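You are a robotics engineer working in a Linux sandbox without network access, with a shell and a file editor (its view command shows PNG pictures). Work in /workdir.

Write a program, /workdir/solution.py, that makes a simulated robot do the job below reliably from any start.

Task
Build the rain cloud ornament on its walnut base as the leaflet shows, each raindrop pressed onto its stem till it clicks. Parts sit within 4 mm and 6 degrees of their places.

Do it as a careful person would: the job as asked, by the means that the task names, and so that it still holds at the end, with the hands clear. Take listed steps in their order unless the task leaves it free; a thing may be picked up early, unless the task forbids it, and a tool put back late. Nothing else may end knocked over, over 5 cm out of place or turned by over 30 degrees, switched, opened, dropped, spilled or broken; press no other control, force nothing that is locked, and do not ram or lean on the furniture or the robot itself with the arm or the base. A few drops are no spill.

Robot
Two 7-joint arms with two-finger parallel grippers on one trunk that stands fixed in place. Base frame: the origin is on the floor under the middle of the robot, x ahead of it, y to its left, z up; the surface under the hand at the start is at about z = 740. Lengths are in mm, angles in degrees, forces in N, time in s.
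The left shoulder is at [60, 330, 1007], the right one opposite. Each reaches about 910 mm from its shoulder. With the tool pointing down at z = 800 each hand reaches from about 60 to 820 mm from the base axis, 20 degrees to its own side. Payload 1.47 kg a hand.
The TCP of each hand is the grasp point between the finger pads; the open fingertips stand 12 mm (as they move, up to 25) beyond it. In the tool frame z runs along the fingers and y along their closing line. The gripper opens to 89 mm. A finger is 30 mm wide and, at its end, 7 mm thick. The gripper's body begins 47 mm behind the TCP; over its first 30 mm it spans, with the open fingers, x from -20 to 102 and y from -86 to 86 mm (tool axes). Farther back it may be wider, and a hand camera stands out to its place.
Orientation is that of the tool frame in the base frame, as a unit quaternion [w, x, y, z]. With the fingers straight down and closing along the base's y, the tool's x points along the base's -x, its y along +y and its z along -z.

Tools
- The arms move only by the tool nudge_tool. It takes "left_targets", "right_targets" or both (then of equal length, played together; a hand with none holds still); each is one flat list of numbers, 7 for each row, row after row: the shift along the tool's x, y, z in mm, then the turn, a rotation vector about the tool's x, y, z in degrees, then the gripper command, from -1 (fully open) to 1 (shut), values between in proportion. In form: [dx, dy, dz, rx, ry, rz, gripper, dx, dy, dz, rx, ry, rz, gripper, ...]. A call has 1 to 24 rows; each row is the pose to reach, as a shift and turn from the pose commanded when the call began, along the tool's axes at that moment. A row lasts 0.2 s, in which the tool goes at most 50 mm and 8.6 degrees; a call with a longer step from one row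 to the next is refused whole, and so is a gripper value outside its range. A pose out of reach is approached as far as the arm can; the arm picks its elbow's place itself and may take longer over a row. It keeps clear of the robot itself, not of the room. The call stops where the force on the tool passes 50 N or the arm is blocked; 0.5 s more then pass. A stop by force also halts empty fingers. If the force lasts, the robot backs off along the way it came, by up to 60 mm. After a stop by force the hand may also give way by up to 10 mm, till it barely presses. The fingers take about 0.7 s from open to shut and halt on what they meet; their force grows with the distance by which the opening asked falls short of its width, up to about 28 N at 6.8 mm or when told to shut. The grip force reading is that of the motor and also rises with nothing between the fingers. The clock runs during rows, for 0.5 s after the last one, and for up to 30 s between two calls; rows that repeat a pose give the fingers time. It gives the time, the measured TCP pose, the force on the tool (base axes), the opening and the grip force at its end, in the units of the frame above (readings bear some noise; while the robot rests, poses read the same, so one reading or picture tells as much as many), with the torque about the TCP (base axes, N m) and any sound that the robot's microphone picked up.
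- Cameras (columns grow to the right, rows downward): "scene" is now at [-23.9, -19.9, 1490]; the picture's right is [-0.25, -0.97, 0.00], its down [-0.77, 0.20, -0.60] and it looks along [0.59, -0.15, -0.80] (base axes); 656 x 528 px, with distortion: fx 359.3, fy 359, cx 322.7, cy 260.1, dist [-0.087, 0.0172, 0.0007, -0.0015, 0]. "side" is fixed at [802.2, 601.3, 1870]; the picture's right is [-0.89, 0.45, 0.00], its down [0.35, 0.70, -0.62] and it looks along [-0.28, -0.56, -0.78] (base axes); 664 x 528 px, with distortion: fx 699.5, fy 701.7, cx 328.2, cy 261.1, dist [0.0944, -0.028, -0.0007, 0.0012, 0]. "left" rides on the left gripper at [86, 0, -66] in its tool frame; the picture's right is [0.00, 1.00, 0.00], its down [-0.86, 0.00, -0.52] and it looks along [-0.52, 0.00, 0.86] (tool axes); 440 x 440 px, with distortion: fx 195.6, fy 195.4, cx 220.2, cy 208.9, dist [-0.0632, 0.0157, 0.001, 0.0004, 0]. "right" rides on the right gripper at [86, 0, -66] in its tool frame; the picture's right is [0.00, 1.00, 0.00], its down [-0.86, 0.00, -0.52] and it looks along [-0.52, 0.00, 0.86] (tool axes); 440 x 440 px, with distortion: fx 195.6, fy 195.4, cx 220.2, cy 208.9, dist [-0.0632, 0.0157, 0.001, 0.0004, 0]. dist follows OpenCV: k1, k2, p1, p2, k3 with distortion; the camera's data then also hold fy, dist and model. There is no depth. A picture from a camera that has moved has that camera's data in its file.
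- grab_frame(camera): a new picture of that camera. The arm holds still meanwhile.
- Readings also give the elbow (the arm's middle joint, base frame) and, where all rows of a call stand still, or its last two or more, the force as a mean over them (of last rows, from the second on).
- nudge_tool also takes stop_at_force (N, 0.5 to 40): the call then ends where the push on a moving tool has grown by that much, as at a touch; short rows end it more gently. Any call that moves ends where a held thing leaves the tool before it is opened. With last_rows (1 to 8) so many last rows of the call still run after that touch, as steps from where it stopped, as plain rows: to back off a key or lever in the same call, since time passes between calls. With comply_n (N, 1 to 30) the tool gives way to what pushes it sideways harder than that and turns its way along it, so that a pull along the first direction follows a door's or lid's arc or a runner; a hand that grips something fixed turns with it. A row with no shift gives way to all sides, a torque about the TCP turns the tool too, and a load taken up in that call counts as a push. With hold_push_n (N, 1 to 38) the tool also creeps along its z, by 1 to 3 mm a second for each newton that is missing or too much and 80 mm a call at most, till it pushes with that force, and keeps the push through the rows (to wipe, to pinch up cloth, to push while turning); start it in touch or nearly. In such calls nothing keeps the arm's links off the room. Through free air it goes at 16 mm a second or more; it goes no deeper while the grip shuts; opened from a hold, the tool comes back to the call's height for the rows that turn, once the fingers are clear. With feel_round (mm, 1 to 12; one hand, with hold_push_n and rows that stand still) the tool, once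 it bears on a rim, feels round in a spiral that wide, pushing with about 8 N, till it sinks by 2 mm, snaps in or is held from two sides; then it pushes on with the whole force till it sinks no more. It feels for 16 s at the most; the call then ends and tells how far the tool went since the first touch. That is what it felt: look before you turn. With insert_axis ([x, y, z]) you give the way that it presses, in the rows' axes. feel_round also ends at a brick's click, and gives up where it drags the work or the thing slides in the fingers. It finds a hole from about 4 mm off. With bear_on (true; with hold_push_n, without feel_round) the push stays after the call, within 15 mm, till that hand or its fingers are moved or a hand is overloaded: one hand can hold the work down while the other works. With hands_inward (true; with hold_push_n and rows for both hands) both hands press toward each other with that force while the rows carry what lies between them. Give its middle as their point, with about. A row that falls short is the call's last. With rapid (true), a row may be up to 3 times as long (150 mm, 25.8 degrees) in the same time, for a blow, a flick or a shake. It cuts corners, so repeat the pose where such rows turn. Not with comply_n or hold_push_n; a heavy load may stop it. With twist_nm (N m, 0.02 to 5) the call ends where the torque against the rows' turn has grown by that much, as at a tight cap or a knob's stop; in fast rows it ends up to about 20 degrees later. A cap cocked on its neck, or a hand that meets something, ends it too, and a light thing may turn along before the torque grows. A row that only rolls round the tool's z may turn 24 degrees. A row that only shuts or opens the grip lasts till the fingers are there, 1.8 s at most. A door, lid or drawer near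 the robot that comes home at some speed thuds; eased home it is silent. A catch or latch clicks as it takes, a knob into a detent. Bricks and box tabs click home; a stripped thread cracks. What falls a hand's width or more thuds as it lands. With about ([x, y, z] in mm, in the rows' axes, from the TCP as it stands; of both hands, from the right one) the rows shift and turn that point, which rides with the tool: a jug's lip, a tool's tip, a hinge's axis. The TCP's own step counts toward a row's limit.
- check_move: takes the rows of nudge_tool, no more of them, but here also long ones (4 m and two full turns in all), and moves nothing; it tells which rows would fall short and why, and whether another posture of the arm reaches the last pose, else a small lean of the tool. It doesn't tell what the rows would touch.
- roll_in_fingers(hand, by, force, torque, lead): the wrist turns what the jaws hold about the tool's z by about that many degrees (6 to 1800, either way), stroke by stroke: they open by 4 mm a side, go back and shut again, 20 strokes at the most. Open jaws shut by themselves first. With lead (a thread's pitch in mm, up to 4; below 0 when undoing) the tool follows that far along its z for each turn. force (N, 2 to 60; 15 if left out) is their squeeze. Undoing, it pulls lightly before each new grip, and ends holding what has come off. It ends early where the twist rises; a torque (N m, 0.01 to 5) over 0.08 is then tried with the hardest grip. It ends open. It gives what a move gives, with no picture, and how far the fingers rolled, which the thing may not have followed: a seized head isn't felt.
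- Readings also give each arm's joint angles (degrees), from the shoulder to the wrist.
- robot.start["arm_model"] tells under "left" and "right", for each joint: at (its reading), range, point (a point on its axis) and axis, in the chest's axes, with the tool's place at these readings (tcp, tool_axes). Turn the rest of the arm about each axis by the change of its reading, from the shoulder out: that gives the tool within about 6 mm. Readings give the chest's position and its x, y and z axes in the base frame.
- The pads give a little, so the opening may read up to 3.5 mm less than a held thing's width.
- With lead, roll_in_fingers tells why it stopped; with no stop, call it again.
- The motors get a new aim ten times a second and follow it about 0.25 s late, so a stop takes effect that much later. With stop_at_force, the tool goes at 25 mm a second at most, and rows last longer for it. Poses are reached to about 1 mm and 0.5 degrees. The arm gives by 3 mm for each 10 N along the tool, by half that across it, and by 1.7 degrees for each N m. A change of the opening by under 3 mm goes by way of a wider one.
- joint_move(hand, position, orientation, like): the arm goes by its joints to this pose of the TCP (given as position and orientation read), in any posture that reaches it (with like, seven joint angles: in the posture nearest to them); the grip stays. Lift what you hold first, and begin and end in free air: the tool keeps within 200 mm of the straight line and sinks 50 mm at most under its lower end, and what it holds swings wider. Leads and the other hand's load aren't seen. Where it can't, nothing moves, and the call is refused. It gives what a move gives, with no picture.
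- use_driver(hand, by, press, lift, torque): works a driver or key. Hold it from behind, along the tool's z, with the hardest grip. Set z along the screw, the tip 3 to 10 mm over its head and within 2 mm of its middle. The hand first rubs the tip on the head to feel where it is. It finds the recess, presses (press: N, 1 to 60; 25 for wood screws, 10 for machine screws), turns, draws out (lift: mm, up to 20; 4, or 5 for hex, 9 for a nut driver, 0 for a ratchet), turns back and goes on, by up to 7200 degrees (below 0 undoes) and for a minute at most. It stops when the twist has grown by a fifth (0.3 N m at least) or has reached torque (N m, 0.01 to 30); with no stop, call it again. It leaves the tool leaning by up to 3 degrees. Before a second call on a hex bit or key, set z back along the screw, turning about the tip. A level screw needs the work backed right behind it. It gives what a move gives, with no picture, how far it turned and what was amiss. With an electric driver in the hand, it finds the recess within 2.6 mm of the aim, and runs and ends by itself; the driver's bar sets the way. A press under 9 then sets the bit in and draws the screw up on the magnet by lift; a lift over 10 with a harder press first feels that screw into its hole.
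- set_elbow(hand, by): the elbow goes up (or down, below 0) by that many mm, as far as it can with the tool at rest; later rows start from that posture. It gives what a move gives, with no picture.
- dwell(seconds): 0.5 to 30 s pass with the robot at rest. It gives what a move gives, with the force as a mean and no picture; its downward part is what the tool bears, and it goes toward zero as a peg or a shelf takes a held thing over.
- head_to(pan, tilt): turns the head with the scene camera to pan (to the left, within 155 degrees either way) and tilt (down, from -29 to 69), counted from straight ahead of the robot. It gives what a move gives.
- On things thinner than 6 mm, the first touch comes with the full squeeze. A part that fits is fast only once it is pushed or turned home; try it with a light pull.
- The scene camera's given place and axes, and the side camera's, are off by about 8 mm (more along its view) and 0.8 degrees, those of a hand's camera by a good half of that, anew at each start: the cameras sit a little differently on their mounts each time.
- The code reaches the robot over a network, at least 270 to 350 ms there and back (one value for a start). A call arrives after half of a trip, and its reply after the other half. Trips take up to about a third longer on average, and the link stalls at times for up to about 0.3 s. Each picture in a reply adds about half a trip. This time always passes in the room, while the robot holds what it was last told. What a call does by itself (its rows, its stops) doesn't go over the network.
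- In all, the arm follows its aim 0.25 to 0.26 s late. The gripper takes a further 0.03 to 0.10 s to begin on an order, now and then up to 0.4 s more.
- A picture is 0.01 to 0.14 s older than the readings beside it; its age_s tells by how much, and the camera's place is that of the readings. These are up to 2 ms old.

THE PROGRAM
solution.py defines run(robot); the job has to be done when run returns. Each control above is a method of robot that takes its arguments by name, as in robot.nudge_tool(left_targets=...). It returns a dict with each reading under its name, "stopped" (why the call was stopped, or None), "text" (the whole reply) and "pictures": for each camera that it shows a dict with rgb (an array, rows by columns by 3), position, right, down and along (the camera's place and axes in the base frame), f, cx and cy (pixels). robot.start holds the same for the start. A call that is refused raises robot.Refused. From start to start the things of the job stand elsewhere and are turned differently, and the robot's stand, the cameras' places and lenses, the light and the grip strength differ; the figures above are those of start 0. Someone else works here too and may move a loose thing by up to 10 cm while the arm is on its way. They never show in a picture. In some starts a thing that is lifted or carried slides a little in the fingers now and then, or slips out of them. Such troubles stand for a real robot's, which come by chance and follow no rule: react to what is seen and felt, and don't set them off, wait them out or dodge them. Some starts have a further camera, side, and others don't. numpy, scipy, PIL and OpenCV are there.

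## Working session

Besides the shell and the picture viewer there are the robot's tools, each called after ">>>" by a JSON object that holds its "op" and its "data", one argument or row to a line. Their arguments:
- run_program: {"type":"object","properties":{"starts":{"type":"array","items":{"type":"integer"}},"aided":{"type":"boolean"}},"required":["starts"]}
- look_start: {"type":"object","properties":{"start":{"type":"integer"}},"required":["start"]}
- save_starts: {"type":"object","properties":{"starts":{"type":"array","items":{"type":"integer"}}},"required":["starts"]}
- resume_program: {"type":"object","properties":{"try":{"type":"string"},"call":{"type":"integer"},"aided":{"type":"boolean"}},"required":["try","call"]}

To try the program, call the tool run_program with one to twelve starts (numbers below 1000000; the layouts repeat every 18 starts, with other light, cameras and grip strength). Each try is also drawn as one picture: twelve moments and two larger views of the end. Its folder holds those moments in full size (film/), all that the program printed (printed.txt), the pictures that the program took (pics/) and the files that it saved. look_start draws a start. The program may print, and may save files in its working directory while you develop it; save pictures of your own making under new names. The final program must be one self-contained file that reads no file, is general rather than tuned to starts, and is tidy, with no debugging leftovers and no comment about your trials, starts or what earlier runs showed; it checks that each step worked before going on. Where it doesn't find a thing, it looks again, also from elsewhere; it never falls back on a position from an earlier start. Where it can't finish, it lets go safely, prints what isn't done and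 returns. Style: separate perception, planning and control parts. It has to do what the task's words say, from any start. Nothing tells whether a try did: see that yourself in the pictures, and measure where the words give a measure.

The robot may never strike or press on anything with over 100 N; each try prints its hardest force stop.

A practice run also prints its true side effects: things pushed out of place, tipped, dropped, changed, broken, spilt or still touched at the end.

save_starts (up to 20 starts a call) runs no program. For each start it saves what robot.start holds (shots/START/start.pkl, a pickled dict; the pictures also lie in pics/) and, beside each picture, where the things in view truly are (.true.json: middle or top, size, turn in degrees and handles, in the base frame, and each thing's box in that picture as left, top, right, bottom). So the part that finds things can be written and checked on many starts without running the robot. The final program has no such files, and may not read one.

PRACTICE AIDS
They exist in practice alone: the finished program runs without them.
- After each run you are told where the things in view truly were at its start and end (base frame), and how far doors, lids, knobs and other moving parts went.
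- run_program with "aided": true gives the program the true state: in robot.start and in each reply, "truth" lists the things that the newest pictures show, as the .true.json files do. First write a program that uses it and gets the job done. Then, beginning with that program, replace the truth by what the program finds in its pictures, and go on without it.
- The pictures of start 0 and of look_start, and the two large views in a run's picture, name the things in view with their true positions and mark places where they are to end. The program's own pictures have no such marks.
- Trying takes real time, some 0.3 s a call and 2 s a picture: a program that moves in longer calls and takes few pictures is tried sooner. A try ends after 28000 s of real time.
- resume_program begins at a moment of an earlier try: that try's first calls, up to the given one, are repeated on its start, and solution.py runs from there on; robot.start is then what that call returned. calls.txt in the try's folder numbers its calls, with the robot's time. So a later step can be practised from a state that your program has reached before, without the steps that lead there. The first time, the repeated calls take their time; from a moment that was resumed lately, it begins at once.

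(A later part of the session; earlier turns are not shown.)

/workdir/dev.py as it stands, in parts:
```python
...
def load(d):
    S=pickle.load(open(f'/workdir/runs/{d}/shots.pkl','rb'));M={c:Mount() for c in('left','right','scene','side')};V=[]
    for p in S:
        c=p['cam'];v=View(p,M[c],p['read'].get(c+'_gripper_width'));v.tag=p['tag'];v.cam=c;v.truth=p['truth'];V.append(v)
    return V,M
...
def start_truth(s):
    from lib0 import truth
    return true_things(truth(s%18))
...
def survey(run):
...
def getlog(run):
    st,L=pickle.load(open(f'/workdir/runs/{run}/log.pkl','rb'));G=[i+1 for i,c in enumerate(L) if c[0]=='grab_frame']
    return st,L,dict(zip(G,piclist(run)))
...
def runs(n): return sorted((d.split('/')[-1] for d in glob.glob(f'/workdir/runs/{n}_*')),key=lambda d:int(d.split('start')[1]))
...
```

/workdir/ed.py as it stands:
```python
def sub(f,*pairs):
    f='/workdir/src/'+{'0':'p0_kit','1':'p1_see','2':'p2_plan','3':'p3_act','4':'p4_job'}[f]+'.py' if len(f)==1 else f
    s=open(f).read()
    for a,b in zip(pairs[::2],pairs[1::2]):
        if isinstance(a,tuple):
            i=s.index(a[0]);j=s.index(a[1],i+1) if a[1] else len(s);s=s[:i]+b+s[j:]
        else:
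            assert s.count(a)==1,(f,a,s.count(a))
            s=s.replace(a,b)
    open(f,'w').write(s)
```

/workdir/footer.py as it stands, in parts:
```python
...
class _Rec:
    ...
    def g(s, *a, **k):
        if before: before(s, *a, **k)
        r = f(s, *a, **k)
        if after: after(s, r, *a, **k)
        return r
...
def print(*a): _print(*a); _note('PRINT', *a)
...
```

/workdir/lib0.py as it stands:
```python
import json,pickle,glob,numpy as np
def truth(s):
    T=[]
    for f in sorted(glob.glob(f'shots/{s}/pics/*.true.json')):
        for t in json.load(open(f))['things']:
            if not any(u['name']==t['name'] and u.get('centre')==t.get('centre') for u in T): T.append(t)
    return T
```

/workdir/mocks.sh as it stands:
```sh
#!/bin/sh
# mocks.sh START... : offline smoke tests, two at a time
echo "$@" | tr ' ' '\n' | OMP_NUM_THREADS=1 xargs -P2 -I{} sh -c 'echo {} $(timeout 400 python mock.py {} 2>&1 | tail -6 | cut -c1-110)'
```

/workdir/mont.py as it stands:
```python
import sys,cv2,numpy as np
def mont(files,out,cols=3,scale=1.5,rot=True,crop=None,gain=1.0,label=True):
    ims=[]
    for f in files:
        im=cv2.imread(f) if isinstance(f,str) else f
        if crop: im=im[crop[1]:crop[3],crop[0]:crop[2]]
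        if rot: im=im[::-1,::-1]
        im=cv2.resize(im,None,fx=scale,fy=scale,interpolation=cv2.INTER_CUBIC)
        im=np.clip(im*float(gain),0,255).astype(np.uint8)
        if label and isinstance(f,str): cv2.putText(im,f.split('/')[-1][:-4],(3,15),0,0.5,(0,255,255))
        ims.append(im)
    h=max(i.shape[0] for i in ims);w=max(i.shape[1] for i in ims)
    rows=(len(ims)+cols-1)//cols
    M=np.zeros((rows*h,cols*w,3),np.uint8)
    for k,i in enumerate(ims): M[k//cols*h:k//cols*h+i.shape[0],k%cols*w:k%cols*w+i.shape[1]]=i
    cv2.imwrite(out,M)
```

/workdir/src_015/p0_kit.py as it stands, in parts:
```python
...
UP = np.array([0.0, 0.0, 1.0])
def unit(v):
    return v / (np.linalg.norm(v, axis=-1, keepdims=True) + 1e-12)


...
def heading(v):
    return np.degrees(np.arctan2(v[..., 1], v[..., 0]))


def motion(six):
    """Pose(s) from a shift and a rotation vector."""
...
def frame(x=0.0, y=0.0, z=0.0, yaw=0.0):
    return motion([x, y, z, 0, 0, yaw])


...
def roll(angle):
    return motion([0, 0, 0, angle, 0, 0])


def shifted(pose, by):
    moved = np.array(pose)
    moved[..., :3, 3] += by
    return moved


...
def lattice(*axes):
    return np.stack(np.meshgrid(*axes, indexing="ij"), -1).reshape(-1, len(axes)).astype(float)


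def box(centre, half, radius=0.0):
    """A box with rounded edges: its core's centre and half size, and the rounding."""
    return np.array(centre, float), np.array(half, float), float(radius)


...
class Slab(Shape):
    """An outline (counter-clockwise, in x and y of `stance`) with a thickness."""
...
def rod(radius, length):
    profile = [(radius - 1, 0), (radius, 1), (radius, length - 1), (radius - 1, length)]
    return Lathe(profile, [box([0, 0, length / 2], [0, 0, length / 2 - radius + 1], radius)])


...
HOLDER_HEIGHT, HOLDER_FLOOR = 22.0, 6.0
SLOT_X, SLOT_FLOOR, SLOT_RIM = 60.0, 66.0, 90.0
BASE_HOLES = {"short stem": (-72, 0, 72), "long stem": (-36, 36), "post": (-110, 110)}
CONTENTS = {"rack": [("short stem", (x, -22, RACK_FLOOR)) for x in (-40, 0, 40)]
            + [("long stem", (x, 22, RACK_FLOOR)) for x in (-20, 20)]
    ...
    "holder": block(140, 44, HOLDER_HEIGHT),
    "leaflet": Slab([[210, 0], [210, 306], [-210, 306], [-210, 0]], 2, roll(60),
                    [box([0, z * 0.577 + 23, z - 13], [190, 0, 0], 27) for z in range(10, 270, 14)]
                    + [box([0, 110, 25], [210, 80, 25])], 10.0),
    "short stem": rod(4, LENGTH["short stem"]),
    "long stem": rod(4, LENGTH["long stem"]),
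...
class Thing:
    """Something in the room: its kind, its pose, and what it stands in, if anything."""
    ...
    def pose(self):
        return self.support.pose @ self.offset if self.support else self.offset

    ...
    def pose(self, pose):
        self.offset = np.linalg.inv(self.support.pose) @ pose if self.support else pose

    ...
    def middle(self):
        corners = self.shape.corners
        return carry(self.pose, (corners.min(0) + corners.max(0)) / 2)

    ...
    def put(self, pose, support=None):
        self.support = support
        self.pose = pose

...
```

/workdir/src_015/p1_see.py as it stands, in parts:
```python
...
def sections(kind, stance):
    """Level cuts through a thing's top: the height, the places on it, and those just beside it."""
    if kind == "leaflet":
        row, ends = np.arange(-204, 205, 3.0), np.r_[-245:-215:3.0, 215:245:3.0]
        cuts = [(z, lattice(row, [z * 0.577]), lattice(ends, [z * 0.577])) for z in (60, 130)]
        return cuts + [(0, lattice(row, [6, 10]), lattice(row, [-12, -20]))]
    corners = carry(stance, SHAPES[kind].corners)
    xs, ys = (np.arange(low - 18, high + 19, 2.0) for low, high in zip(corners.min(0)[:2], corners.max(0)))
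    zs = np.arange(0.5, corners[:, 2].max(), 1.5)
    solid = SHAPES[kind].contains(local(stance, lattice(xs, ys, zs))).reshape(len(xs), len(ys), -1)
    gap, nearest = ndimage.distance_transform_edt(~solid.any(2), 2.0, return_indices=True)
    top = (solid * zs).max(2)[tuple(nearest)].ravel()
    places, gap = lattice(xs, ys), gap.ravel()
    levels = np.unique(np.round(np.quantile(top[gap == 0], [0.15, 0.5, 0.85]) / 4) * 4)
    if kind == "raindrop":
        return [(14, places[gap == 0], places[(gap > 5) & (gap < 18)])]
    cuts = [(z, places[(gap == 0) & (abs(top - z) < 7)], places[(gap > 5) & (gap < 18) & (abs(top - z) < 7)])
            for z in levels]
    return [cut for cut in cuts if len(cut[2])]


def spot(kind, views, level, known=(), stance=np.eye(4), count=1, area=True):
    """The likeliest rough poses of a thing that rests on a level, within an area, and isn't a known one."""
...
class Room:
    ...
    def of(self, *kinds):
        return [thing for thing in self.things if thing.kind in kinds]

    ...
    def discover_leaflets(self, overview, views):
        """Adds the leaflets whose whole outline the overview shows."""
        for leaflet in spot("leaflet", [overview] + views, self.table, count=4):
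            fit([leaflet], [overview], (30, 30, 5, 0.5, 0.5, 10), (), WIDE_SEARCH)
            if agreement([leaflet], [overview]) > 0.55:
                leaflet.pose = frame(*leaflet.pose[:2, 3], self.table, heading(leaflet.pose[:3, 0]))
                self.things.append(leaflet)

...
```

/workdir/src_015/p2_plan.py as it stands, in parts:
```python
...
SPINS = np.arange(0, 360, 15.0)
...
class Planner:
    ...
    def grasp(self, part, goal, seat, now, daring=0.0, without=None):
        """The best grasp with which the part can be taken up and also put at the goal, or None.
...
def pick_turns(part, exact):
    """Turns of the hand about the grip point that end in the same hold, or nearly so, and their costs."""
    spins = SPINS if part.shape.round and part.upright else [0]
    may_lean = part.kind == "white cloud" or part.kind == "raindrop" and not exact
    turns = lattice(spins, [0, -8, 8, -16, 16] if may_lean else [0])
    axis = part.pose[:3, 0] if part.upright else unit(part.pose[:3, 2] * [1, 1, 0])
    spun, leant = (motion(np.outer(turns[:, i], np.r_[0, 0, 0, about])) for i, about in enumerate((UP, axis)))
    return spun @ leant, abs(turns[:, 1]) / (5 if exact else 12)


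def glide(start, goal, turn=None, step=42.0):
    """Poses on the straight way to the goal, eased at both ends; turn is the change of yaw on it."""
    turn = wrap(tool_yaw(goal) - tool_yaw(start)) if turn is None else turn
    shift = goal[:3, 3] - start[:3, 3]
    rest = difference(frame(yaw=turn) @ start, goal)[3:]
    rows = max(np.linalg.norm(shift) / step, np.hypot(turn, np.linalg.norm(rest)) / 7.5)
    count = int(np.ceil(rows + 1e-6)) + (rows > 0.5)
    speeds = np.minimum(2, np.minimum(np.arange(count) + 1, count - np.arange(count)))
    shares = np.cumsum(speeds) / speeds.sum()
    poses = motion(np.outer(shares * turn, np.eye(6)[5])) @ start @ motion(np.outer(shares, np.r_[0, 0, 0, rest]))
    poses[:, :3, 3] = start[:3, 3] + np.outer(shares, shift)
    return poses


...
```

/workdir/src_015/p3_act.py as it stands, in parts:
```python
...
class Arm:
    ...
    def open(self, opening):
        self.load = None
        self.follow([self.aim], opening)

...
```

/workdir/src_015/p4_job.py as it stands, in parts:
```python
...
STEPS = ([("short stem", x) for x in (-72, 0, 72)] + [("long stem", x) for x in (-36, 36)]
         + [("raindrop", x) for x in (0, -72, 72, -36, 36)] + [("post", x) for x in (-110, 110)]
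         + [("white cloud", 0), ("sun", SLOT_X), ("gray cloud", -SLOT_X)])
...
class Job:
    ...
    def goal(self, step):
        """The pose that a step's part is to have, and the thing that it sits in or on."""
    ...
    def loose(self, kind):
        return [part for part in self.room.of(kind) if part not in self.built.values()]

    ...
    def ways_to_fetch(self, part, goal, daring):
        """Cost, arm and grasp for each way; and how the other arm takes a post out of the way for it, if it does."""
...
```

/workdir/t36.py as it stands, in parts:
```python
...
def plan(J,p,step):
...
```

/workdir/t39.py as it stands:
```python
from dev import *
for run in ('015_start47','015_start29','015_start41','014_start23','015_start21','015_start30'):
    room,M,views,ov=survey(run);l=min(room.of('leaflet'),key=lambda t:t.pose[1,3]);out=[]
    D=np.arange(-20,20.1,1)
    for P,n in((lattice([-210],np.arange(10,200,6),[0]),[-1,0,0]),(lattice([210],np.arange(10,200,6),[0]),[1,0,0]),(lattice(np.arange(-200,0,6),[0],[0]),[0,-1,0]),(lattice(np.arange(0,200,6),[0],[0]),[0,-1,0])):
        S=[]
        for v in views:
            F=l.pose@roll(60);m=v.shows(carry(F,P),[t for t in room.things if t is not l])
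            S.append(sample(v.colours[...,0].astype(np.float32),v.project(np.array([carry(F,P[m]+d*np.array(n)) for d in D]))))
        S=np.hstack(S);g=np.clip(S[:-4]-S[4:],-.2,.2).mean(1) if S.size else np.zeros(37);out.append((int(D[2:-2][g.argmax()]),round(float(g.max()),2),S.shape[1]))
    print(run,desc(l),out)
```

```bash
cd /workdir && cat dev.py | head -120; ls runs/015_start41 | head; ls shots | head -30; ls shots/5/pics
```

```text
import glob,pickle,sys,time,json
exec(''.join(open(f).read() for f in sorted(glob.glob('/workdir/src/p*.py'))))
from mont import mont
np.set_printoptions(suppress=True,linewidth=200,precision=2)
NAME={'walnut base':'base','brass post':'post','small gray cloud':'gray cloud'}
STARTS=(0,1,3,4,5,7,9,10,11,12,16,17)
def load(d):
    S=pickle.load(open(f'/workdir/runs/{d}/shots.pkl','rb'));M={c:Mount() for c in('left','right','scene','side')};V=[]
    for p in S:
        c=p['cam'];v=View(p,M[c],p['read'].get(c+'_gripper_width'));v.tag=p['tag'];v.cam=c;v.truth=p['truth'];V.append(v)
    return V,M
def true_things(tr):
    out=[Thing(NAME.get(t['name'],t['name']),frame(*t['centre'][:2],t['foot_top_z'][0],t['yaw'])) for t in tr]
    P=[t for t in out if t.kind=='post']
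    if len(P)==2: out.append(Thing('rack',frame(P[0].pose[0,3]-22,(P[0].pose[1,3]+P[1].pose[1,3])/2,740,-90)))
    for t in list(out):
        if t.kind=='sun': out.append(Thing('holder',frame(t.pose[0,3],t.pose[1,3]+45,740,-90)))
    return out
def start_truth(s):
    from lib0 import truth
    return true_things(truth(s%18))
def desc(t): return np.r_[t.pose[:3,3],heading(t.pose[:3,0])].round(1)
def draw(v,things,hiders=(),s=2,crop=None,gain=1.3):
    im=np.clip(cv2.resize(v.rgb[...,::-1]*(0.6+0.4*v.clear[...,None]).astype(np.float32),None,fx=s,fy=s,interpolation=cv2.INTER_CUBIC)*gain,0,255).astype(np.uint8)
    for t in things:
        _,px,n=visible_edges(t,t.pose,v,hiders);o,f=find_edges(v,px,n,2.5)
        for p,g in zip(px,f&(abs(o)<.75)): cv2.circle(im,tuple(np.int32(np.round((p+.5)*s-.5))),1 if s>1.5 else 0,(0,255,0) if g else (0,0,255),-1)
    if crop:
        c=np.int32(v.project(things[0].middle)*s);im=cv2.getRectSubPix(im,(crop,crop),(float(c[0]),float(c[1])))
    return im
def pic(run,n,mount,opening=89):
    f=glob.glob(f'/workdir/runs/{run}/pics/{n:03d}_*.png')[0];p=json.load(open(f[:-3]+'json'));p['rgb']=cv2.imread(f)[...,::-1]
    return View(p,mount,opening)
def piclist(run): return sorted((int(f.split('/')[-1].split('_')[0]),f.split('_')[-1][:-4]) for f in glob.glob(f'/workdir/runs/{run}/pics/*.png') if not f.split('/')[-1].startswith('000'))
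def survey(run):
    P=piclist(run);M={c:Mount() for c in('left','right','scene')}
    k=next(i for i in range(4,len(P)) if P[i-1][1]=='left' and P[i][1]=='right')
    V={c:[pic(run,n,M[c],None if c=='scene' else 89) for n,cc in P[:k] if cc==c] for c in M}
    own,other,ov=V['right'],V['left'],V['scene'][0];room=Room();first=other[:2]+own[:2]
    room.discover_leaflets(ov,first);base=spot('base',first,740,room.things)[0]
    fit([base], own, (30, 30, 3, 0, 0, 10), (), WIDE_SEARCH, mount=M['right']);room.table=base.pose[2,3];room.things.append(base)
    for kind in CONTENTS: room.discover_fixture(kind,own)
    base.pose=base.pose@frame(yaw=90+90*plate_side(base,own,room.things))
    fit(room.of("base", "rack", "post"), other, FIXED, room.things, WIDE_SEARCH, mount=M['left']);views=own+other
    for l in room.of('leaflet'): fit([l], views, ON_TABLE, room.things, WIDE_SEARCH)
    room.discover("white cloud", views, 1);room.discover("raindrop", views, 5)
    room.clutter = Clutter(views, room.things, room.table)
    return room,M,views,ov
def plan_img(room,s=0.6):
    im=np.full((int(850*s),int(1400*s),3),60,np.uint8);P=lambda p:np.int32(np.c_[(700-p[:,1])*s,(1000-p[:,0])*s])
    c=lattice(AREA_X,AREA_Y,[745]);c=c[room.clutter.distance(c)<0.5]
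    for p,z in zip(P(c),c[:,-1]): cv2.rectangle(im,tuple(p-1),tuple(p+1),(0,int(np.clip(z-740,0,255)),200),-1)
    for t in room.things: cv2.polylines(im,[cv2.convexHull(P(carry(t.pose,t.shape.corners)))],True,(255,255,255))
    return im
def rp(r,s='right'):
    p=frame(*r[s+'_position']);p[:3,:3]=Rotation.from_quat(np.roll(r[s+'_orientation'],-1)).as_matrix();return p
@functools.cache
def getlog(run):
    st,L=pickle.load(open(f'/workdir/runs/{run}/log.pkl','rb'));G=[i+1 for i,c in enumerate(L) if c[0]=='grab_frame']
    return st,L,dict(zip(G,piclist(run)))
def at(run,call):
    """view and room as they were at that grab_frame call"""
    st,L,P=getlog(run);r=L[call-1][2];M=Mount();op,M.error,T=r['extra'];v=pic(run,P[call][0],M,op);v.truth=r.get('truth');v.load=r.get('load');v.opening=op;v.cam=P[call][1]
    room=Room();room.things=[Thing(k,p) for k,p in T];room.table=room.of('base')[0].pose[2,3] if room.of('base') else 740.
    return v,room
def notes(run,*keys): return [(int(l.split()[0]),l.split(None,2)[2].strip()) for l in open(f'/workdir/runs/{run}/notes.txt') if len(l.split())>2 and l.split()[2] in keys]
def runs(n): return sorted((d.split('/')[-1] for d in glob.glob(f'/workdir/runs/{n}_*')),key=lambda d:int(d.split('start')[1]))
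import re
def vec(s,i=0): return np.array(re.findall(r'\[(.*?)\]',s)[i].replace(',',' ').split(),float)
def job_at(run,call):
    st,L,P=getlog(run)
    class Rb: start=st;Refused=KeyError
    J=Job(Rb);R=J.room;R.__dict__.update(survey(run)[0].__dict__);R.things=at(run,max(c for c in P if c<=call))[1].things;J.base=R.of('base')[0]
    for t in R.things:
        for f in R.of('rack','holder'):
            if t.kind in LENGTH and t.upright and f.distance(t.pose[:3,3])<0: t.put(t.pose,f)
    for s in STEPS:
        try: g,sup=J.goal(s)
        except KeyError: break
        for t in R.of(s[0]):
            if np.linalg.norm(t.pose[:3,3]-g[:3,3])<5: J.built[s]=t;t.put(t.pose,sup)
    return J
tl=lambda p:f'{wrap(tool_yaw(p)):.0f}/{np.degrees(np.arcsin(p[2,0])):.0f}'
calls.txt
film
film.png
log.pkl
notes.txt
pics
printed.txt
solution.py
0
1
10
11
12
13
14
15
16
17
2
3
4
5
6
7
8
9
000_left.json
000_left.png
000_left.true.json
000_right.json
000_right.png
000_right.true.json
000_scene.json
000_scene.png
000_scene.true.json
000_side.json
000_side.png
000_side.true.json
```

View /workdir/shots/5/pics/000_side.png

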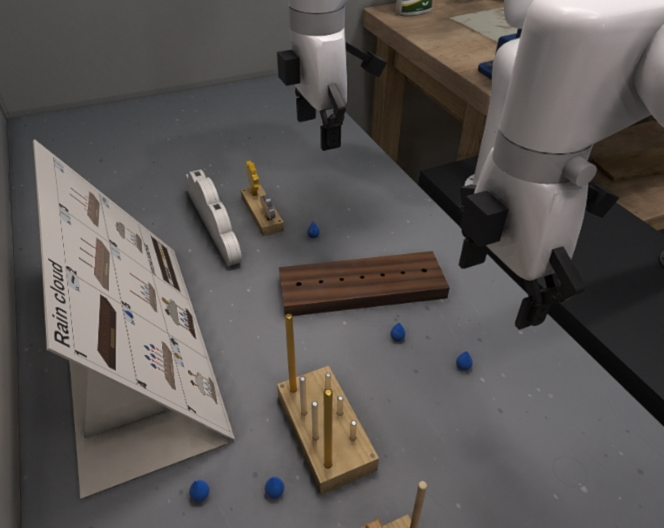

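```bash
cd /workdir && python -c "
import json
for t in json.load(open('shots/5/pics/000_scene.true.json')) if isinstance(json.load(open('shots/5/pics/000_scene.true.json')),list) else []:
    if 'leaf' in t['name'] : print(t)
"; cat mock.py | head -70
```

```text
"""Crude kinematic stand-in with a flat renderer, to catch crashes. usage: mock.py start [slip_at_carry ...]"""
import sys,pickle,numpy as np,cv2
src=open('/workdir/solution.py').read();exec(src)
from lib0 import truth
s0=int(sys.argv[1]);SLIP=[int(a) for a in sys.argv[2:]]
COL={'base':(105,80,67),'rack':(190,160,115),'holder':(190,160,115),'leaflet':(200,200,200),'white cloud':(200,200,200),'gray cloud':(70,70,70),'sun':(170,130,25),'post':(120,90,35),'raindrop':(35,70,140),'short stem':(175,175,175),'long stem':(175,175,175)}
class Rb:
    replay=True
    class Refused(Exception): pass
    def __init__(s):
        s.start=pickle.load(open(f'shots/{s0}/start.pkl','rb'));s.t=0;s.P={};s.w={};s.held={};s.n=0
        for h in('left','right'): s.P[h]=shifted(tool_pose(180),s.start[h+'_position']);s.w[h]=89.;s.held[h]=None
        T=[Thing(_NAME.get(t['name'],t['name']),frame(*t['centre'][:2],t['foot_top_z'][0],t['yaw'])) for t in truth(s0)]
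        P=[t for t in T if t.kind=='post'];u=[t for t in T if t.kind=='sun'][0]
        s.T=T+[Thing('rack',frame(P[0].pose[0,3]-22,(P[0].pose[1,3]+P[1].pose[1,3])/2,740,-90)),Thing('holder',frame(u.pose[0,3],u.pose[1,3]+45,740,-90)),Thing('leaflet',frame(830,-100,740,-90)),Thing('leaflet',frame(810,500,740,-90))]
        s.K={h:Kinematics(s.start['arm_model'][h],frame(0,0,1007)) for h in s.P}
    def rep(s,stop=None,**k):
        r=dict(stopped=stop,time_s=s.t,**k)
        for h,P in s.P.items(): r.update({h+'_position':P[:3,3].tolist(),h+'_orientation':np.roll(Rotation.from_matrix(P[:3,:3]).as_quat(),1).tolist(),h+'_gripper_width':s.w[h],h+'_grip_force':0,h+'_contact_force':[0,0,0],h+'_mean force':[0,0,0],h+'_joint angles':s.K[h].solve(P[None])[0][0],h+'_elbow':[0,0,0]})
        return r
    def dwell(s,seconds): s.t+=seconds;return s.rep()
    def joint_move(s,hand,position,orientation,like=None):
        s.P[hand]=frame(*position);s.P[hand][:3,:3]=Rotation.from_quat(np.roll(orientation,-1)).as_matrix();s.t+=3;return s.rep()
    def head_to(s,**k): return s.rep()
    def check_move(s,**k): return {}
    def nudge_tool(s,**k):
        h='left' if 'left_targets' in k else 'right';rows=np.reshape(k[h+'_targets'],(-1,7));P0=s.P[h];s.t+=.8
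        assert len(rows)<=24 and abs(rows[:,6]).max()<=1
        for r in rows:
            P=P0@motion(r[:6]);d=difference(s.P[h],P);assert np.linalg.norm(d[:3])<=50 and np.linalg.norm(d[3:])<=8.6,d
            down=P[2,3]<s.P[h][2,3]-.1;s.P[h]=P;s.t+=.2;w=(1-r[6])*44.5
            if s.held[h]:
                t,g=s.held[h];t.pose=P@g
                if w>s.w[h]+1: s.held[h]=None;s.w[h]=w
                elif s.n in SLIP and len(rows)>9 and (r==rows[len(rows)//2]).all():
                    SLIP.remove(s.n);s.held[h]=None;s.w[h]=0.
                    while True:
                        t.pose=frame(*(t.middle[:2]*.5+[220,-80]+np.random.normal(0,60,2)),740,np.random.uniform(0,360))@stances(t.kind)[int(t.kind in('raindrop','white cloud'))]
                        if all(u is t or u.distance(carry(t.pose,t.shape.core)).min()>15 for u in s.T): break
                    return s.rep('the held thing left the tool',heard='thud')
                elif down and 'stop_at_force' in k:
                    z=carry(t.pose,t.shape.corners)[:,2].min();fl=740
                    for u in s.T:
                        q=local(u.pose,t.pose[:3,3])
                        if u is t or abs(q[1])>4 or abs(q[0])>(4 if u.shape.round else 115): continue
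                        fl=max(fl,{'base':903 if t.kind=='white cloud' else 748,'short stem':799,'long stem':839,'white cloud':969,'rack':745,'holder':746}.get(u.kind,0))
                    if z<fl: s.P[h]=raised(P,fl-z);t.pose=s.P[h]@g;return s.rep("the force on the tool changed by as much as was asked; row's line",**({'heard':'snap'} if fl in(799,839) else {}))
            else:
                w0=s.w[h];s.w[h]=w
                if w<1:
                    for t in s.T:
                        pts=carry(P,lattice(np.arange(-15,16,2),np.arange(-w0/2,w0/2+.1,.5),np.arange(0,25,2)))
                        if t.kind in LENGTH and (m:=t.shape.contains(local(t.pose,pts))).any():
                            y=local(P,pts[m])[:,1];s.w[h]=np.ptp(y)+.3;s.held[h]=(t,frame(y=-(y.min()+y.max())/2)@np.linalg.inv(P)@t.pose);s.n+=1
        return s.rep()
    def grab_frame(s,camera):
        C=s.P[camera]@CAMERA_ON_TOOL if camera in s.P else frame(-24,-20,1490,-15)@pitch(138)@frame(yaw=-90);H,Wd=s.start['pictures'][camera]['rgb'].shape[:2];p=dict(s.start['pictures'][camera],position=C[:3,3],right=C[:3,0],down=C[:3,1],along=C[:3,2]);v=View(p,Mount());im=np.full((3*H,3*Wd,3),120,np.uint8);F=[]
        def face(t,pts,c,key=0):
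            W=carry(t.pose,pts)
            if unit(local(C,W))[:,2].min()>.3: F.append((key if t.kind in('base','rack','holder','leaflet') else 5000-np.linalg.norm(W.mean(0)-C[:3,3]),v.project(W),c,t.shape.round))
        for t in s.T:
            sh=t.shape;c=np.array(COL[t.kind],float)
            if sh.round: face(t,sh.corners,c);continue
            e=local(t.pose@sh.stance,C[:3,3]);o=sh.outline if len(sh.outline)>4 else np.vstack([np.linspace(a,b,12,endpoint=False) for a,b in zip(sh.outline,np.roll(sh.outline,-1,0))])
            for a,b in zip(o,np.roll(o,-1,0)):
                if (e[0]-a[0])*(b[1]-a[1])-(e[1]-a[1])*(b[0]-a[0])>0: face(t,carry(sh.stance,[[*a,-sh.half],[*b,-sh.half],[*b,sh.half],[*a,sh.half]]),c*(.75 if len(sh.outline)==4 else 1.15))
                if abs(e[2])>sh.half: z=np.sign(e[2])*sh.half;face(t,carry(sh.stance,[[*a,z],[*b,z],[*o.mean(0),z]]),c,1)
            if t.kind=='base':
                for r,_ in sh.openings: face(t,r,c*.1,2)
                if e[1]<-48: face(t,np.array([[-40,-48,6],[40,-48,6],[40,-48,20],[-40,-48,20]]),np.array(COL['post'],float),2)
```

```bash
cd /workdir && cat > e1.py <<'EOF'
from ed import sub
sub('0',('    "leaflet": Slab(','    "short stem": rod('),'''    "leaflet": Slab([[214, 0], [214, 306], [-214, 306], [-214, 0]], 2, roll(90),
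                    [box([0, 8, 153], [217, 10, 156]), box([0, 70, 60], [217, 70, 60])], 10.0),
''',
'SLOT_X, SLOT_FLOOR, SLOT_RIM = 60.0, 66.0, 90.0\n','SLOT_X, SLOT_FLOOR, SLOT_RIM = 60.0, 66.0, 90.0\nLEAFLET_LEAN = roll(-30)\n')
sub('1','row, ends = np.arange(-204, 205, 3.0), np.r_[-245:-215:3.0, 215:245:3.0]','row, ends = np.arange(-207, 208, 3.0), np.r_[-247:-219:3.0, 220:248:3.0]',
'spot("leaflet", [overview] + views, self.table, count=4)','spot("leaflet", [overview] + views, self.table, stance=LEAFLET_LEAN, count=4)',
'self.table, heading(leaflet.pose[:3, 0]))\n','self.table, heading(leaflet.pose[:3, 0])) @ LEAFLET_LEAN\n')
sub('2',('    spins = SPINS if part.shape.round and part.upright else [0]','def glide('),'''    spins = SPINS if part.shape.round and part.upright else [0]
    lean = 8 if part.kind == "white cloud" else 6 if part.kind == "raindrop" and not exact else 0
    turns = lattice(spins, np.unique(lean * np.arange(-2, 3)))
    axis = part.pose[:3, 0] if part.upright else unit(part.pose[:3, 2] * [1, 1, 0])
    spun, leant = (motion(np.outer(turns[:, i], np.r_[0, 0, 0, about])) for i, about in enumerate((UP, axis)))
    lift = 20 * abs(np.sin(np.radians(turns[:, 1]))) * part.shape.round  # keeps the lower finger off the table
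    return shifted(spun @ leant, np.outer(lift, UP)), abs(turns[:, 1]) / (5 if exact else 12)


''')
sub('mock.py',"Thing('leaflet',frame(830,-100,740,-90)),Thing('leaflet',frame(810,500,740,-90))","Thing('leaflet',frame(830,-100,740,-90)@LEAFLET_LEAN),Thing('leaflet',frame(810,500,740,-90)@LEAFLET_LEAN)")
EOF
python e1.py && sed -i "s/F=l.pose@roll(60)/F=l.pose@roll(90)/; s/\[-210\]/[-214]/; s/\[210\]/[214]/" t39.py && python t39.py && grep -n "def pinches" -A22 src/p2_plan.py | head -5; python - <<'EOF'
import json
d=json.load(open('/workdir/shots/5/pics/000_scene.true.json'))
print(type(d), list(d)[:5] if isinstance(d,dict) else '')
T=d if isinstance(d,list) else next(v for v in d.values() if isinstance(v,list))
print([t['name'] for t in T])
EOF
```

```text
015_start47 [811.3 -56.  740.  -88.9] [(-1, 0.17, 126), (2, 0.17, 91), (-1, 0.12, 200), (0, 0.15, 252)]
015_start29 [810.4 -55.6 740.  -89. ] [(0, 0.17, 128), (2, 0.17, 95), (1, 0.17, 202), (1, 0.15, 270)]
015_start41 [ 734.  -196.6  740.   -90.8] [(1, 0.16, 158), (0, 0.15, 135), (-2, 0.16, 336), (-1, 0.15, 272)]
014_start23 [ 736.8 -198.2  740.   -90.1] [(-1, 0.17, 170), (4, 0.13, 70), (0, 0.17, 278), (1, 0.15, 193)]
015_start21 [742.6  -3.3 740.  -91.4] [(-1, 0.12, 116), (-1, 0.17, 184), (0, 0.15, 303), (-1, 0.16, 337)]
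015_start30 [822.5 -96.1 740.  -89.3] [(0, 0.17, 80), (-2, 0.11, 74), (-1, 0.16, 167), (-1, 0.17, 230)]
336:def pinches(part, exact):
337-    """Where the fingers can meet a part: the tool's yaw, the width, the point, a cost.
338-
339-    Unless the hold has to be exact, a lying round part may also be taken askew.
340-    """
<class 'dict'> ['time_s', 'things']
['walnut base', 'brass post', 'brass post', 'short stem', 'long stem', 'short stem', 'long stem', 'short stem', 'white cloud', 'small gray cloud', 'sun', 'raindrop', 'raindrop', 'raindrop', 'raindrop', 'raindrop']
```

```bash
cd /workdir && cat > t40.py <<'EOF'
from dev import *
for run in runs('015')+runs('014'):
    t=time.time();room,M,views,ov=survey(run);s=int(run.split('start')[1]);tr=start_truth(s)
    print(run,s%18,'leaflets',len(room.of('leaflet')),'drops',len(room.of('raindrop')),len(room.of('white cloud')),f'{time.time()-t:.0f}s',flush=True)
EOF
timeout 550 python t40.py; cat t36.py
```

```text
015_start21 3 leaflets 2 drops 5 1 8s
015_start27 9 leaflets 2 drops 5 1 7s
015_start28 10 leaflets 2 drops 5 1 7s
015_start29 11 leaflets 2 drops 5 1 7s
015_start30 12 leaflets 2 drops 5 1 7s
015_start32 14 leaflets 2 drops 5 1 7s
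015_start41 5 leaflets 2 drops 5 1 8s
015_start43 7 leaflets 2 drops 5 1 7s
015_start46 10 leaflets 2 drops 5 1 7s
015_start47 11 leaflets 2 drops 5 1 7s
014_start19 1 leaflets 2 drops 5 1 8s
014_start21 3 leaflets 2 drops 5 1 6s
014_start23 5 leaflets 2 drops 5 1 6s
014_start25 7 leaflets 2 drops 5 1 6s
014_start26 8 leaflets 2 drops 5 1 6s
014_start28 10 leaflets 2 drops 5 1 6s
014_start29 11 leaflets 2 drops 5 1 7s
014_start31 13 leaflets 2 drops 5 1 8s
014_start33 15 leaflets 2 drops 5 1 7s
014_start34 16 leaflets 2 drops 5 1 7s
014_start35 17 leaflets 2 drops 5 1 8s
014_start52 16 leaflets 2 drops 5 1 7s
from dev import *
def plan(J,p,step):
    B=J.builder;g=B.planner.grasp(p,*J.goal(step),B.rest_pose);out=[(g.cost-1,'direct',B,g)] if g else []
    if not g or g.cost>3:
        goal=free_place(J.room,[a.kinematics.shoulder for a in J.arms])@p.shape.resting(p.pose)
        for A in J.arms:
            g=A.planner.grasp(p,goal,None,A.rest_pose)
            if g: out.append((g.cost+1,A.side,A,g))
    if not out: return 'NONE'
    c,how,A,g=min(out,key=lambda o:o[0]);H=hand_balls(g.opening);gap=A.planner.crowding(carry(np.array([raised(g.pick,r) for r in range(0,60,8)]),H[:,:3]),H[:,3],[p])[1].min()
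    t=time.time()
    try: w,gp=A.planner.route(A.rest_pose,0,raised(g.pick,g.rise+10),(89,g.opening));r=f'{len(w)} rows gap {gp.min():.0f} tight {(gp<12).sum()}'
    except Setback: r='NOWAY'
    return f'{how} {g.cost:.1f} {tl(g.pick)} lean {np.degrees(np.arcsin(g.pick[2,1])):.0f} gap {gap:.0f} | {r} {time.time()-t:.1f}s'
if __name__=='__main__':
  for run,c in(('014_start28',notes('014_start28','PRINT')[0][0]),('014_start29',217)):
    J=job_at(run,c);t=time.time();print(plan(J,J.loose('raindrop')[0],('raindrop',36)),time.time()-t)
```

```bash
cd /workdir && cat > t41.py <<'EOF'
from t36 import *
for run in sys.argv[1:]:
    st,L,P=getlog(run)
    class Rb: start=st;Refused=KeyError
    J=Job(Rb);R=J.room;R.__dict__.update(survey(run)[0].__dict__);J.base=R.of('base')[0];B=J.builder
    for step in STEPS[:10]:
        if step[0]!='raindrop': p=J.loose(step[0])[0]
        else:
            o=[(p,B.planner.grasp(p,*J.goal(step),B.rest_pose)) for p in J.loose(step[0])];p,g=min(o,key=lambda o:o[1].cost if o[1] else 99)
            if not g or g.cost>2.5: print(run,int(run.split('start')[1])%18,p.middle.round()[:2],plan(J,p,step),flush=True)
        p.put(*J.goal(step));J.built[step]=p
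EOF
(OMP_NUM_THREADS=1 python t41.py 015_start21 015_start27 015_start28 015_start29 015_start30 015_start32 015_start41 015_start43 015_start46 015_start47 > /tmp/a.txt 2>&1 &
OMP_NUM_THREADS=1 python t41.py 014_start19 014_start23 014_start25 014_start26 014_start28 014_start29 014_start31 014_start33 014_start34 014_start35 > /tmp/b.txt 2>&1; wait); cat /tmp/a.txt /tmp/b.txt
```

```text
015_start28 10 [729.  86.] NONE
015_start29 11 [750. 146.] left 3.6 -99/0 lean 0 gap 11 | 31 rows gap 16 tight 0 0.8s
015_start41 5 [795.  68.] left 4.3 100/-7 lean 12 gap 15 | 28 rows gap 28 tight 0 0.5s
015_start41 5 [710. 102.] left 1.2 54/-7 lean 0 gap 18 | 26 rows gap 5 tight 2 0.8s
015_start43 7 [747. 181.] left 1.5 17/0 lean 0 gap 38 | 25 rows gap 26 tight 0 0.6s
015_start46 10 [729.  87.] NONE
015_start47 11 [750. 145.] left 3.6 -104/0 lean 0 gap 12 | 31 rows gap 12 tight 0 0.8s
014_start23 5 [796.  67.] left 3.0 137/-15 lean 6 gap 14 | 30 rows gap 19 tight 0 0.5s
014_start25 7 [747. 181.] left 1.4 -107/-22 lean 0 gap 25 | 33 rows gap 36 tight 0 0.6s
014_start26 8 [677. 177.] left 2.9 -70/-7 lean 6 gap 6 | 36 rows gap 10 tight 2 2.6s
014_start28 10 [729.  86.] NONE
014_start29 11 [750. 146.] left 3.6 -100/0 lean 0 gap 12 | 31 rows gap 15 tight 0 0.8s
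014_start31 13 [711.  95.] left 1.3 -51/0 lean 0 gap 17 | 26 rows gap 5 tight 2 0.7s
```

```bash
cd /workdir && python - <<'EOF'
from ed import sub
sub('t36.py',('        for A in J.arms:','    if not out'),'''        out+=[(c+1,A.side+(' +post' if lift else ''),A,g) for c,A,g,lift in J.ways_to_fetch(p,goal,0)]
''')
EOF
(OMP_NUM_THREADS=1 python t41.py 015_start28 015_start29 015_start46  > /tmp/a.txt 2>&1 &
OMP_NUM_THREADS=1 python t41.py 014_start26 014_start28 014_start23 > /tmp/b.txt 2>&1; wait); cat /tmp/a.txt /tmp/b.txt; cat drop.py; cat mk.sh; cat footer.py
```

```text
015_start28 10 [729.  86.] left +post 1.3 44/30 lean 0 gap -25 | 27 rows gap -25 tight 2 0.5s
015_start29 11 [750. 146.] left +post 1.2 51/30 lean 0 gap -36 | 29 rows gap -18 tight 2 0.6s
015_start46 10 [729.  87.] right +post 1.3 46/30 lean 0 gap -23 | 30 rows gap -23 tight 2 0.4s
014_start26 8 [677. 177.] left 3.0 -70/-7 lean 6 gap 6 | 36 rows gap 10 tight 2 2.7s
014_start28 10 [729.  86.] left +post 1.3 49/22 lean 0 gap -35 | 26 rows gap -17 tight 5 0.6s
014_start23 5 [796.  67.] left 2.9 137/-15 lean 6 gap 14 | 30 rows gap 19 tight 0 0.6s
# forced slips
_seed = None
_orig_getattr = _Rec.__getattr__
_ARM = {}
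def _ga(s, n):
    f = _orig_getattr(s, n)
    if n != 'nudge_tool': return f
    def g(**k):
        key = next(a for a in k if a.endswith('_targets')); arm = _ARM.get(key.split('_')[0]); rows = np.reshape(k[key], (-1, 7)).copy()
        if arm and arm.load and getattr(arm, '_doom', None) and len(k) == 1 and len(rows) >= 5:
            arm._doom -= 1
            if arm._doom == 0:
                i = _RNG.integers(0, len(rows) - 1); rows = rows[:i + 3]; rows[i:, 6] = 1 - 2 * (arm.load.width + 14) / 89
                f(**{key: rows.ravel().tolist()}); f(**{key: [0, 0, 0, 0, 0, 0, rows[-1, 6]]}); r = dict(f(**{key: [0, 0, 0, 0, 0, 0, 1]})); r['stopped'] = 'forced: left the tool'
                _note('FORCED', arm.load.part.kind); return r
        return f(**k)
    return g
_Rec.__getattr__ = _ga
def _tk(s, arm, part, g):
    _ARM[arm.side] = arm; step = s.steps_left()[0]; arm._doom = 0
    if step in _TODO: _TODO.remove(step); arm._doom = 1 if _RNG.random() < 0.2 else 2
_wrap(Job, 'take', before=_tk)
def _run(robot):
    global _RNG, _TODO, STEPS, TRIES
    seed = int(abs(robot.start['left_position'][0] * 10 + robot.start['right_position'][1] * 1000)); _RNG = np.random.default_rng(seed)
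    mode = MODES[seed % len(MODES)]; _note('MODE', mode); TRIES = 5
    ALL = list(STEPS)
    if mode == 'stems': ALL = ALL[:5] + ALL[10:12]; _TODO = list(ALL)
    if mode == 'drops': ALL = ALL[:10]; _TODO = ALL[5:]
    if mode == 'tops': ALL = ALL[10:]; _TODO = ALL[:1] + ALL[3:]
    if mode == 'cloud': ALL = ALL[10:13]; _TODO = ALL[2:]
    job = Job(robot); job.survey()
    for step in ALL:
        STEPS = list(job.built) + [step]; insp = job.inspect
        if step != ALL[-1]: job.inspect = lambda: None
        try: job.build()
        except (Setback, KeyError) as e: print('GAVE UP', step, e); job.room.strays.clear()
        job.inspect = insp
    STEPS = ALL; job.finish()
MODES = ['stems', 'drops', 'tops']
#!/bin/sh
# mk.sh [extra.py] : dev build; mk.sh final : clean build
cd /workdir
if [ "$1" = final ]; then cat src/p*.py > solution.py; else cat src/p*.py footer.py $1 > solution.py; fi
python -c "import ast;ast.parse(open('solution.py').read())"; wc -l solution.py


# ---- DEV FOOTER ----
import pickle, time, traceback
np.set_printoptions(suppress=True, linewidth=200, precision=1)
class _Rec:
    def __init__(s, r):
        s._r = r; s.start = r.start; s.Refused = r.Refused; s.log = []; s.notes = []; s.t = 0; s.truth = None
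    def __getattr__(s, n):
        def f(**k):
            try: r = getattr(s._r, n)(**k)
            except s.Refused as e:
                s.log.append((n, k, str(e))); raise
            d = {a: b for a, b in r.items() if a != 'text' and (a != 'pictures' or n == 'grab_frame')}
            if 'pictures' in d: d['pictures'] = {c: {a: b for a, b in p.items() if a != 'rgb'} for c, p in d['pictures'].items()}
            s.log.append((n, k, d)); s.t = r.get('time_s', s.t)
            if n == 'grab_frame': s.truth = r.get('truth')
            if r.get('stopped') and 'as much as' not in r['stopped']: _note('STOP', r['stopped'][:60])
            for a in r:
                if 'out of reach' in a or 'fell' in a: _note('SHORT', a, r[a], r['left_joint angles'], r['right_joint angles'])
            if r.get('heard'): _note('HEARD', r['heard'])
            return r
        return f
_R = None
def _note(*a): _R.notes.append(f'{len(_R.log)} t{_R.t:.0f} ' + ' '.join(map(str, a)))
_NAME = {'walnut base': 'base', 'brass post': 'post', 'small gray cloud': 'gray cloud'}
def _true(kind, mid):
    c = [t for t in _R.truth or [] if _NAME.get(t['name'], t['name']) == kind]
    return min(c, key=lambda t: np.linalg.norm(t['centre'] - mid)) if c else None
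def _wrap(cls, name, after=None, before=None):
    f = getattr(cls, name)
    def g(s, *a, **k):
        if before: before(s, *a, **k)
        r = f(s, *a, **k)
        if after: after(s, r, *a, **k)
        return r
    setattr(cls, name, g)
def _tl(p): return f'{p[:3,3].round()} yaw{wrap(tool_yaw(p)):.0f} tilt{np.degrees(np.arcsin(p[2,0])):.0f}'
def _look(s, v):
    if s.load:
        t = Thing(s.load.part.kind, s.pose @ s.load.grip); u = _true(t.kind, t.middle)
        _R.log[-1][2]['load'] = (t.kind, s.load.grip)
        if u: _note('held', t.kind, 'true-est(tool)', (u['centre'] - t.middle) @ s.pose[:3, :3], 'tilt', u['tilt'], 'w', s.opening, s.read('grip_force'))
    _R.log[-1][2]['extra'] = (s.opening, s.mount.error.copy(), [(t.kind, t.pose) for t in s.planner.room.things])
_wrap(Arm, 'look', _look)
_wrap(Job, 'take', before=lambda s, arm, part, g: _note('TAKE', arm.side[0], part.kind, _tl(g.pick), f'cost{g.cost:.1f}'))
_wrap(Job, 'seat', after=lambda s, r, arm, step, *a: _note('SEATED', step, _tl(arm.pose), np.int32(arm.read('joint angles'))))
_wrap(Arm, 'feel_to', lambda s, r, goal, f: _note('feel', f, s.pose[:3, 3] - goal[:3, 3], s.read('contact_force'), 'stop' * bool(s.reading['stopped'])))
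_wrap(SeatSearch, 'missed', lambda s, r, o: _note('MISS', o))
def _tb(s, t, *a, **k): s._b = t.pose
def _ta(s, r, t, views, *a, **k):
    u = _true(t.kind, t.middle)
    _note('track', t.kind, r, f'{s.belief(t, views):.2f}', difference(s._b, t.pose)[[0, 1, 5]], 'true-est', u and (u['centre'] - t.middle))
_wrap(Room, 'track', _ta, _tb)
_wrap(Job, 'survey', lambda s, r: _note('SURVEY', [a.mount.error for a in s.arms], [(t.kind, *np.int32(t.pose[:2, 3]).tolist(), int(heading(t.pose[:3, 0]))) for t in s.room.things if not t.support]))
_wrap(Job, 'search', before=lambda s, *a: _note('SEARCH', *a), after=lambda s, r, *a: _note('FOUND', r, s.room.things[-1].middle, s.room.things[-1].pose[:3, 2].round(2).tolist(), _true(a[0], s.room.things[-1].middle)))
_wrap(Job, 'tally', lambda s, r, part, v, *a: r != (1, 0) and _note('tally', part.kind, r, len(v)))
_wrap(Job, 'right', lambda s, r, arm, part, g: _note('RIGHT', part.kind, r))
_wrap(Job, 'feel_rim', lambda s, r, *a: _note('RIM', round(r, 1)))
_wrap(Planner, 'route', lambda s, r, *a: r[1].min() < 12 and _note('tight', np.int32(np.minimum(r[1], 99)).tolist()))
_wrap(Job, 'set_down', before=lambda s, arm, p: _note('SETDOWN', arm.side, _tl(p)))
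_wrap(Job, 'insert', before=lambda s, arm, p, d: _note('INSERT', _tl(p)))
_wrap(Arm, 'unwind', before=lambda s, g: _note('UNWIND', s.side, int(s.askew), np.int32(s.read('joint angles'))))
_print = print
def print(*a): _print(*a); _note('PRINT', *a)
_run = run
#EXTRA
def run(robot):
    global _R
    _R = _Rec(robot)
    try: _run(_R)
    except Exception:
        print(traceback.format_exc()[-900:])
    finally:
        _print('t', _R.t, 'cpu', round(time.process_time()))
        if getattr(robot, 'replay', False) is not True:
            open('notes.txt', 'w').write('\n'.join(_R.notes) + '\n')
            pickle.dump(({k: v for k, v in robot.start.items() if k not in ('pictures', 'text')}, _R.log), open('log.pkl', 'wb'))
```

```bash
cd /workdir && ./mk.sh && ./mocks.sh 5 11 && cp -r src src_016
```

```text
2040 solution.py
5 The ornament is built. t 485.79999999998955 cpu 41
11 The ornament is built. t 528.5999999999918 cpu 49
```

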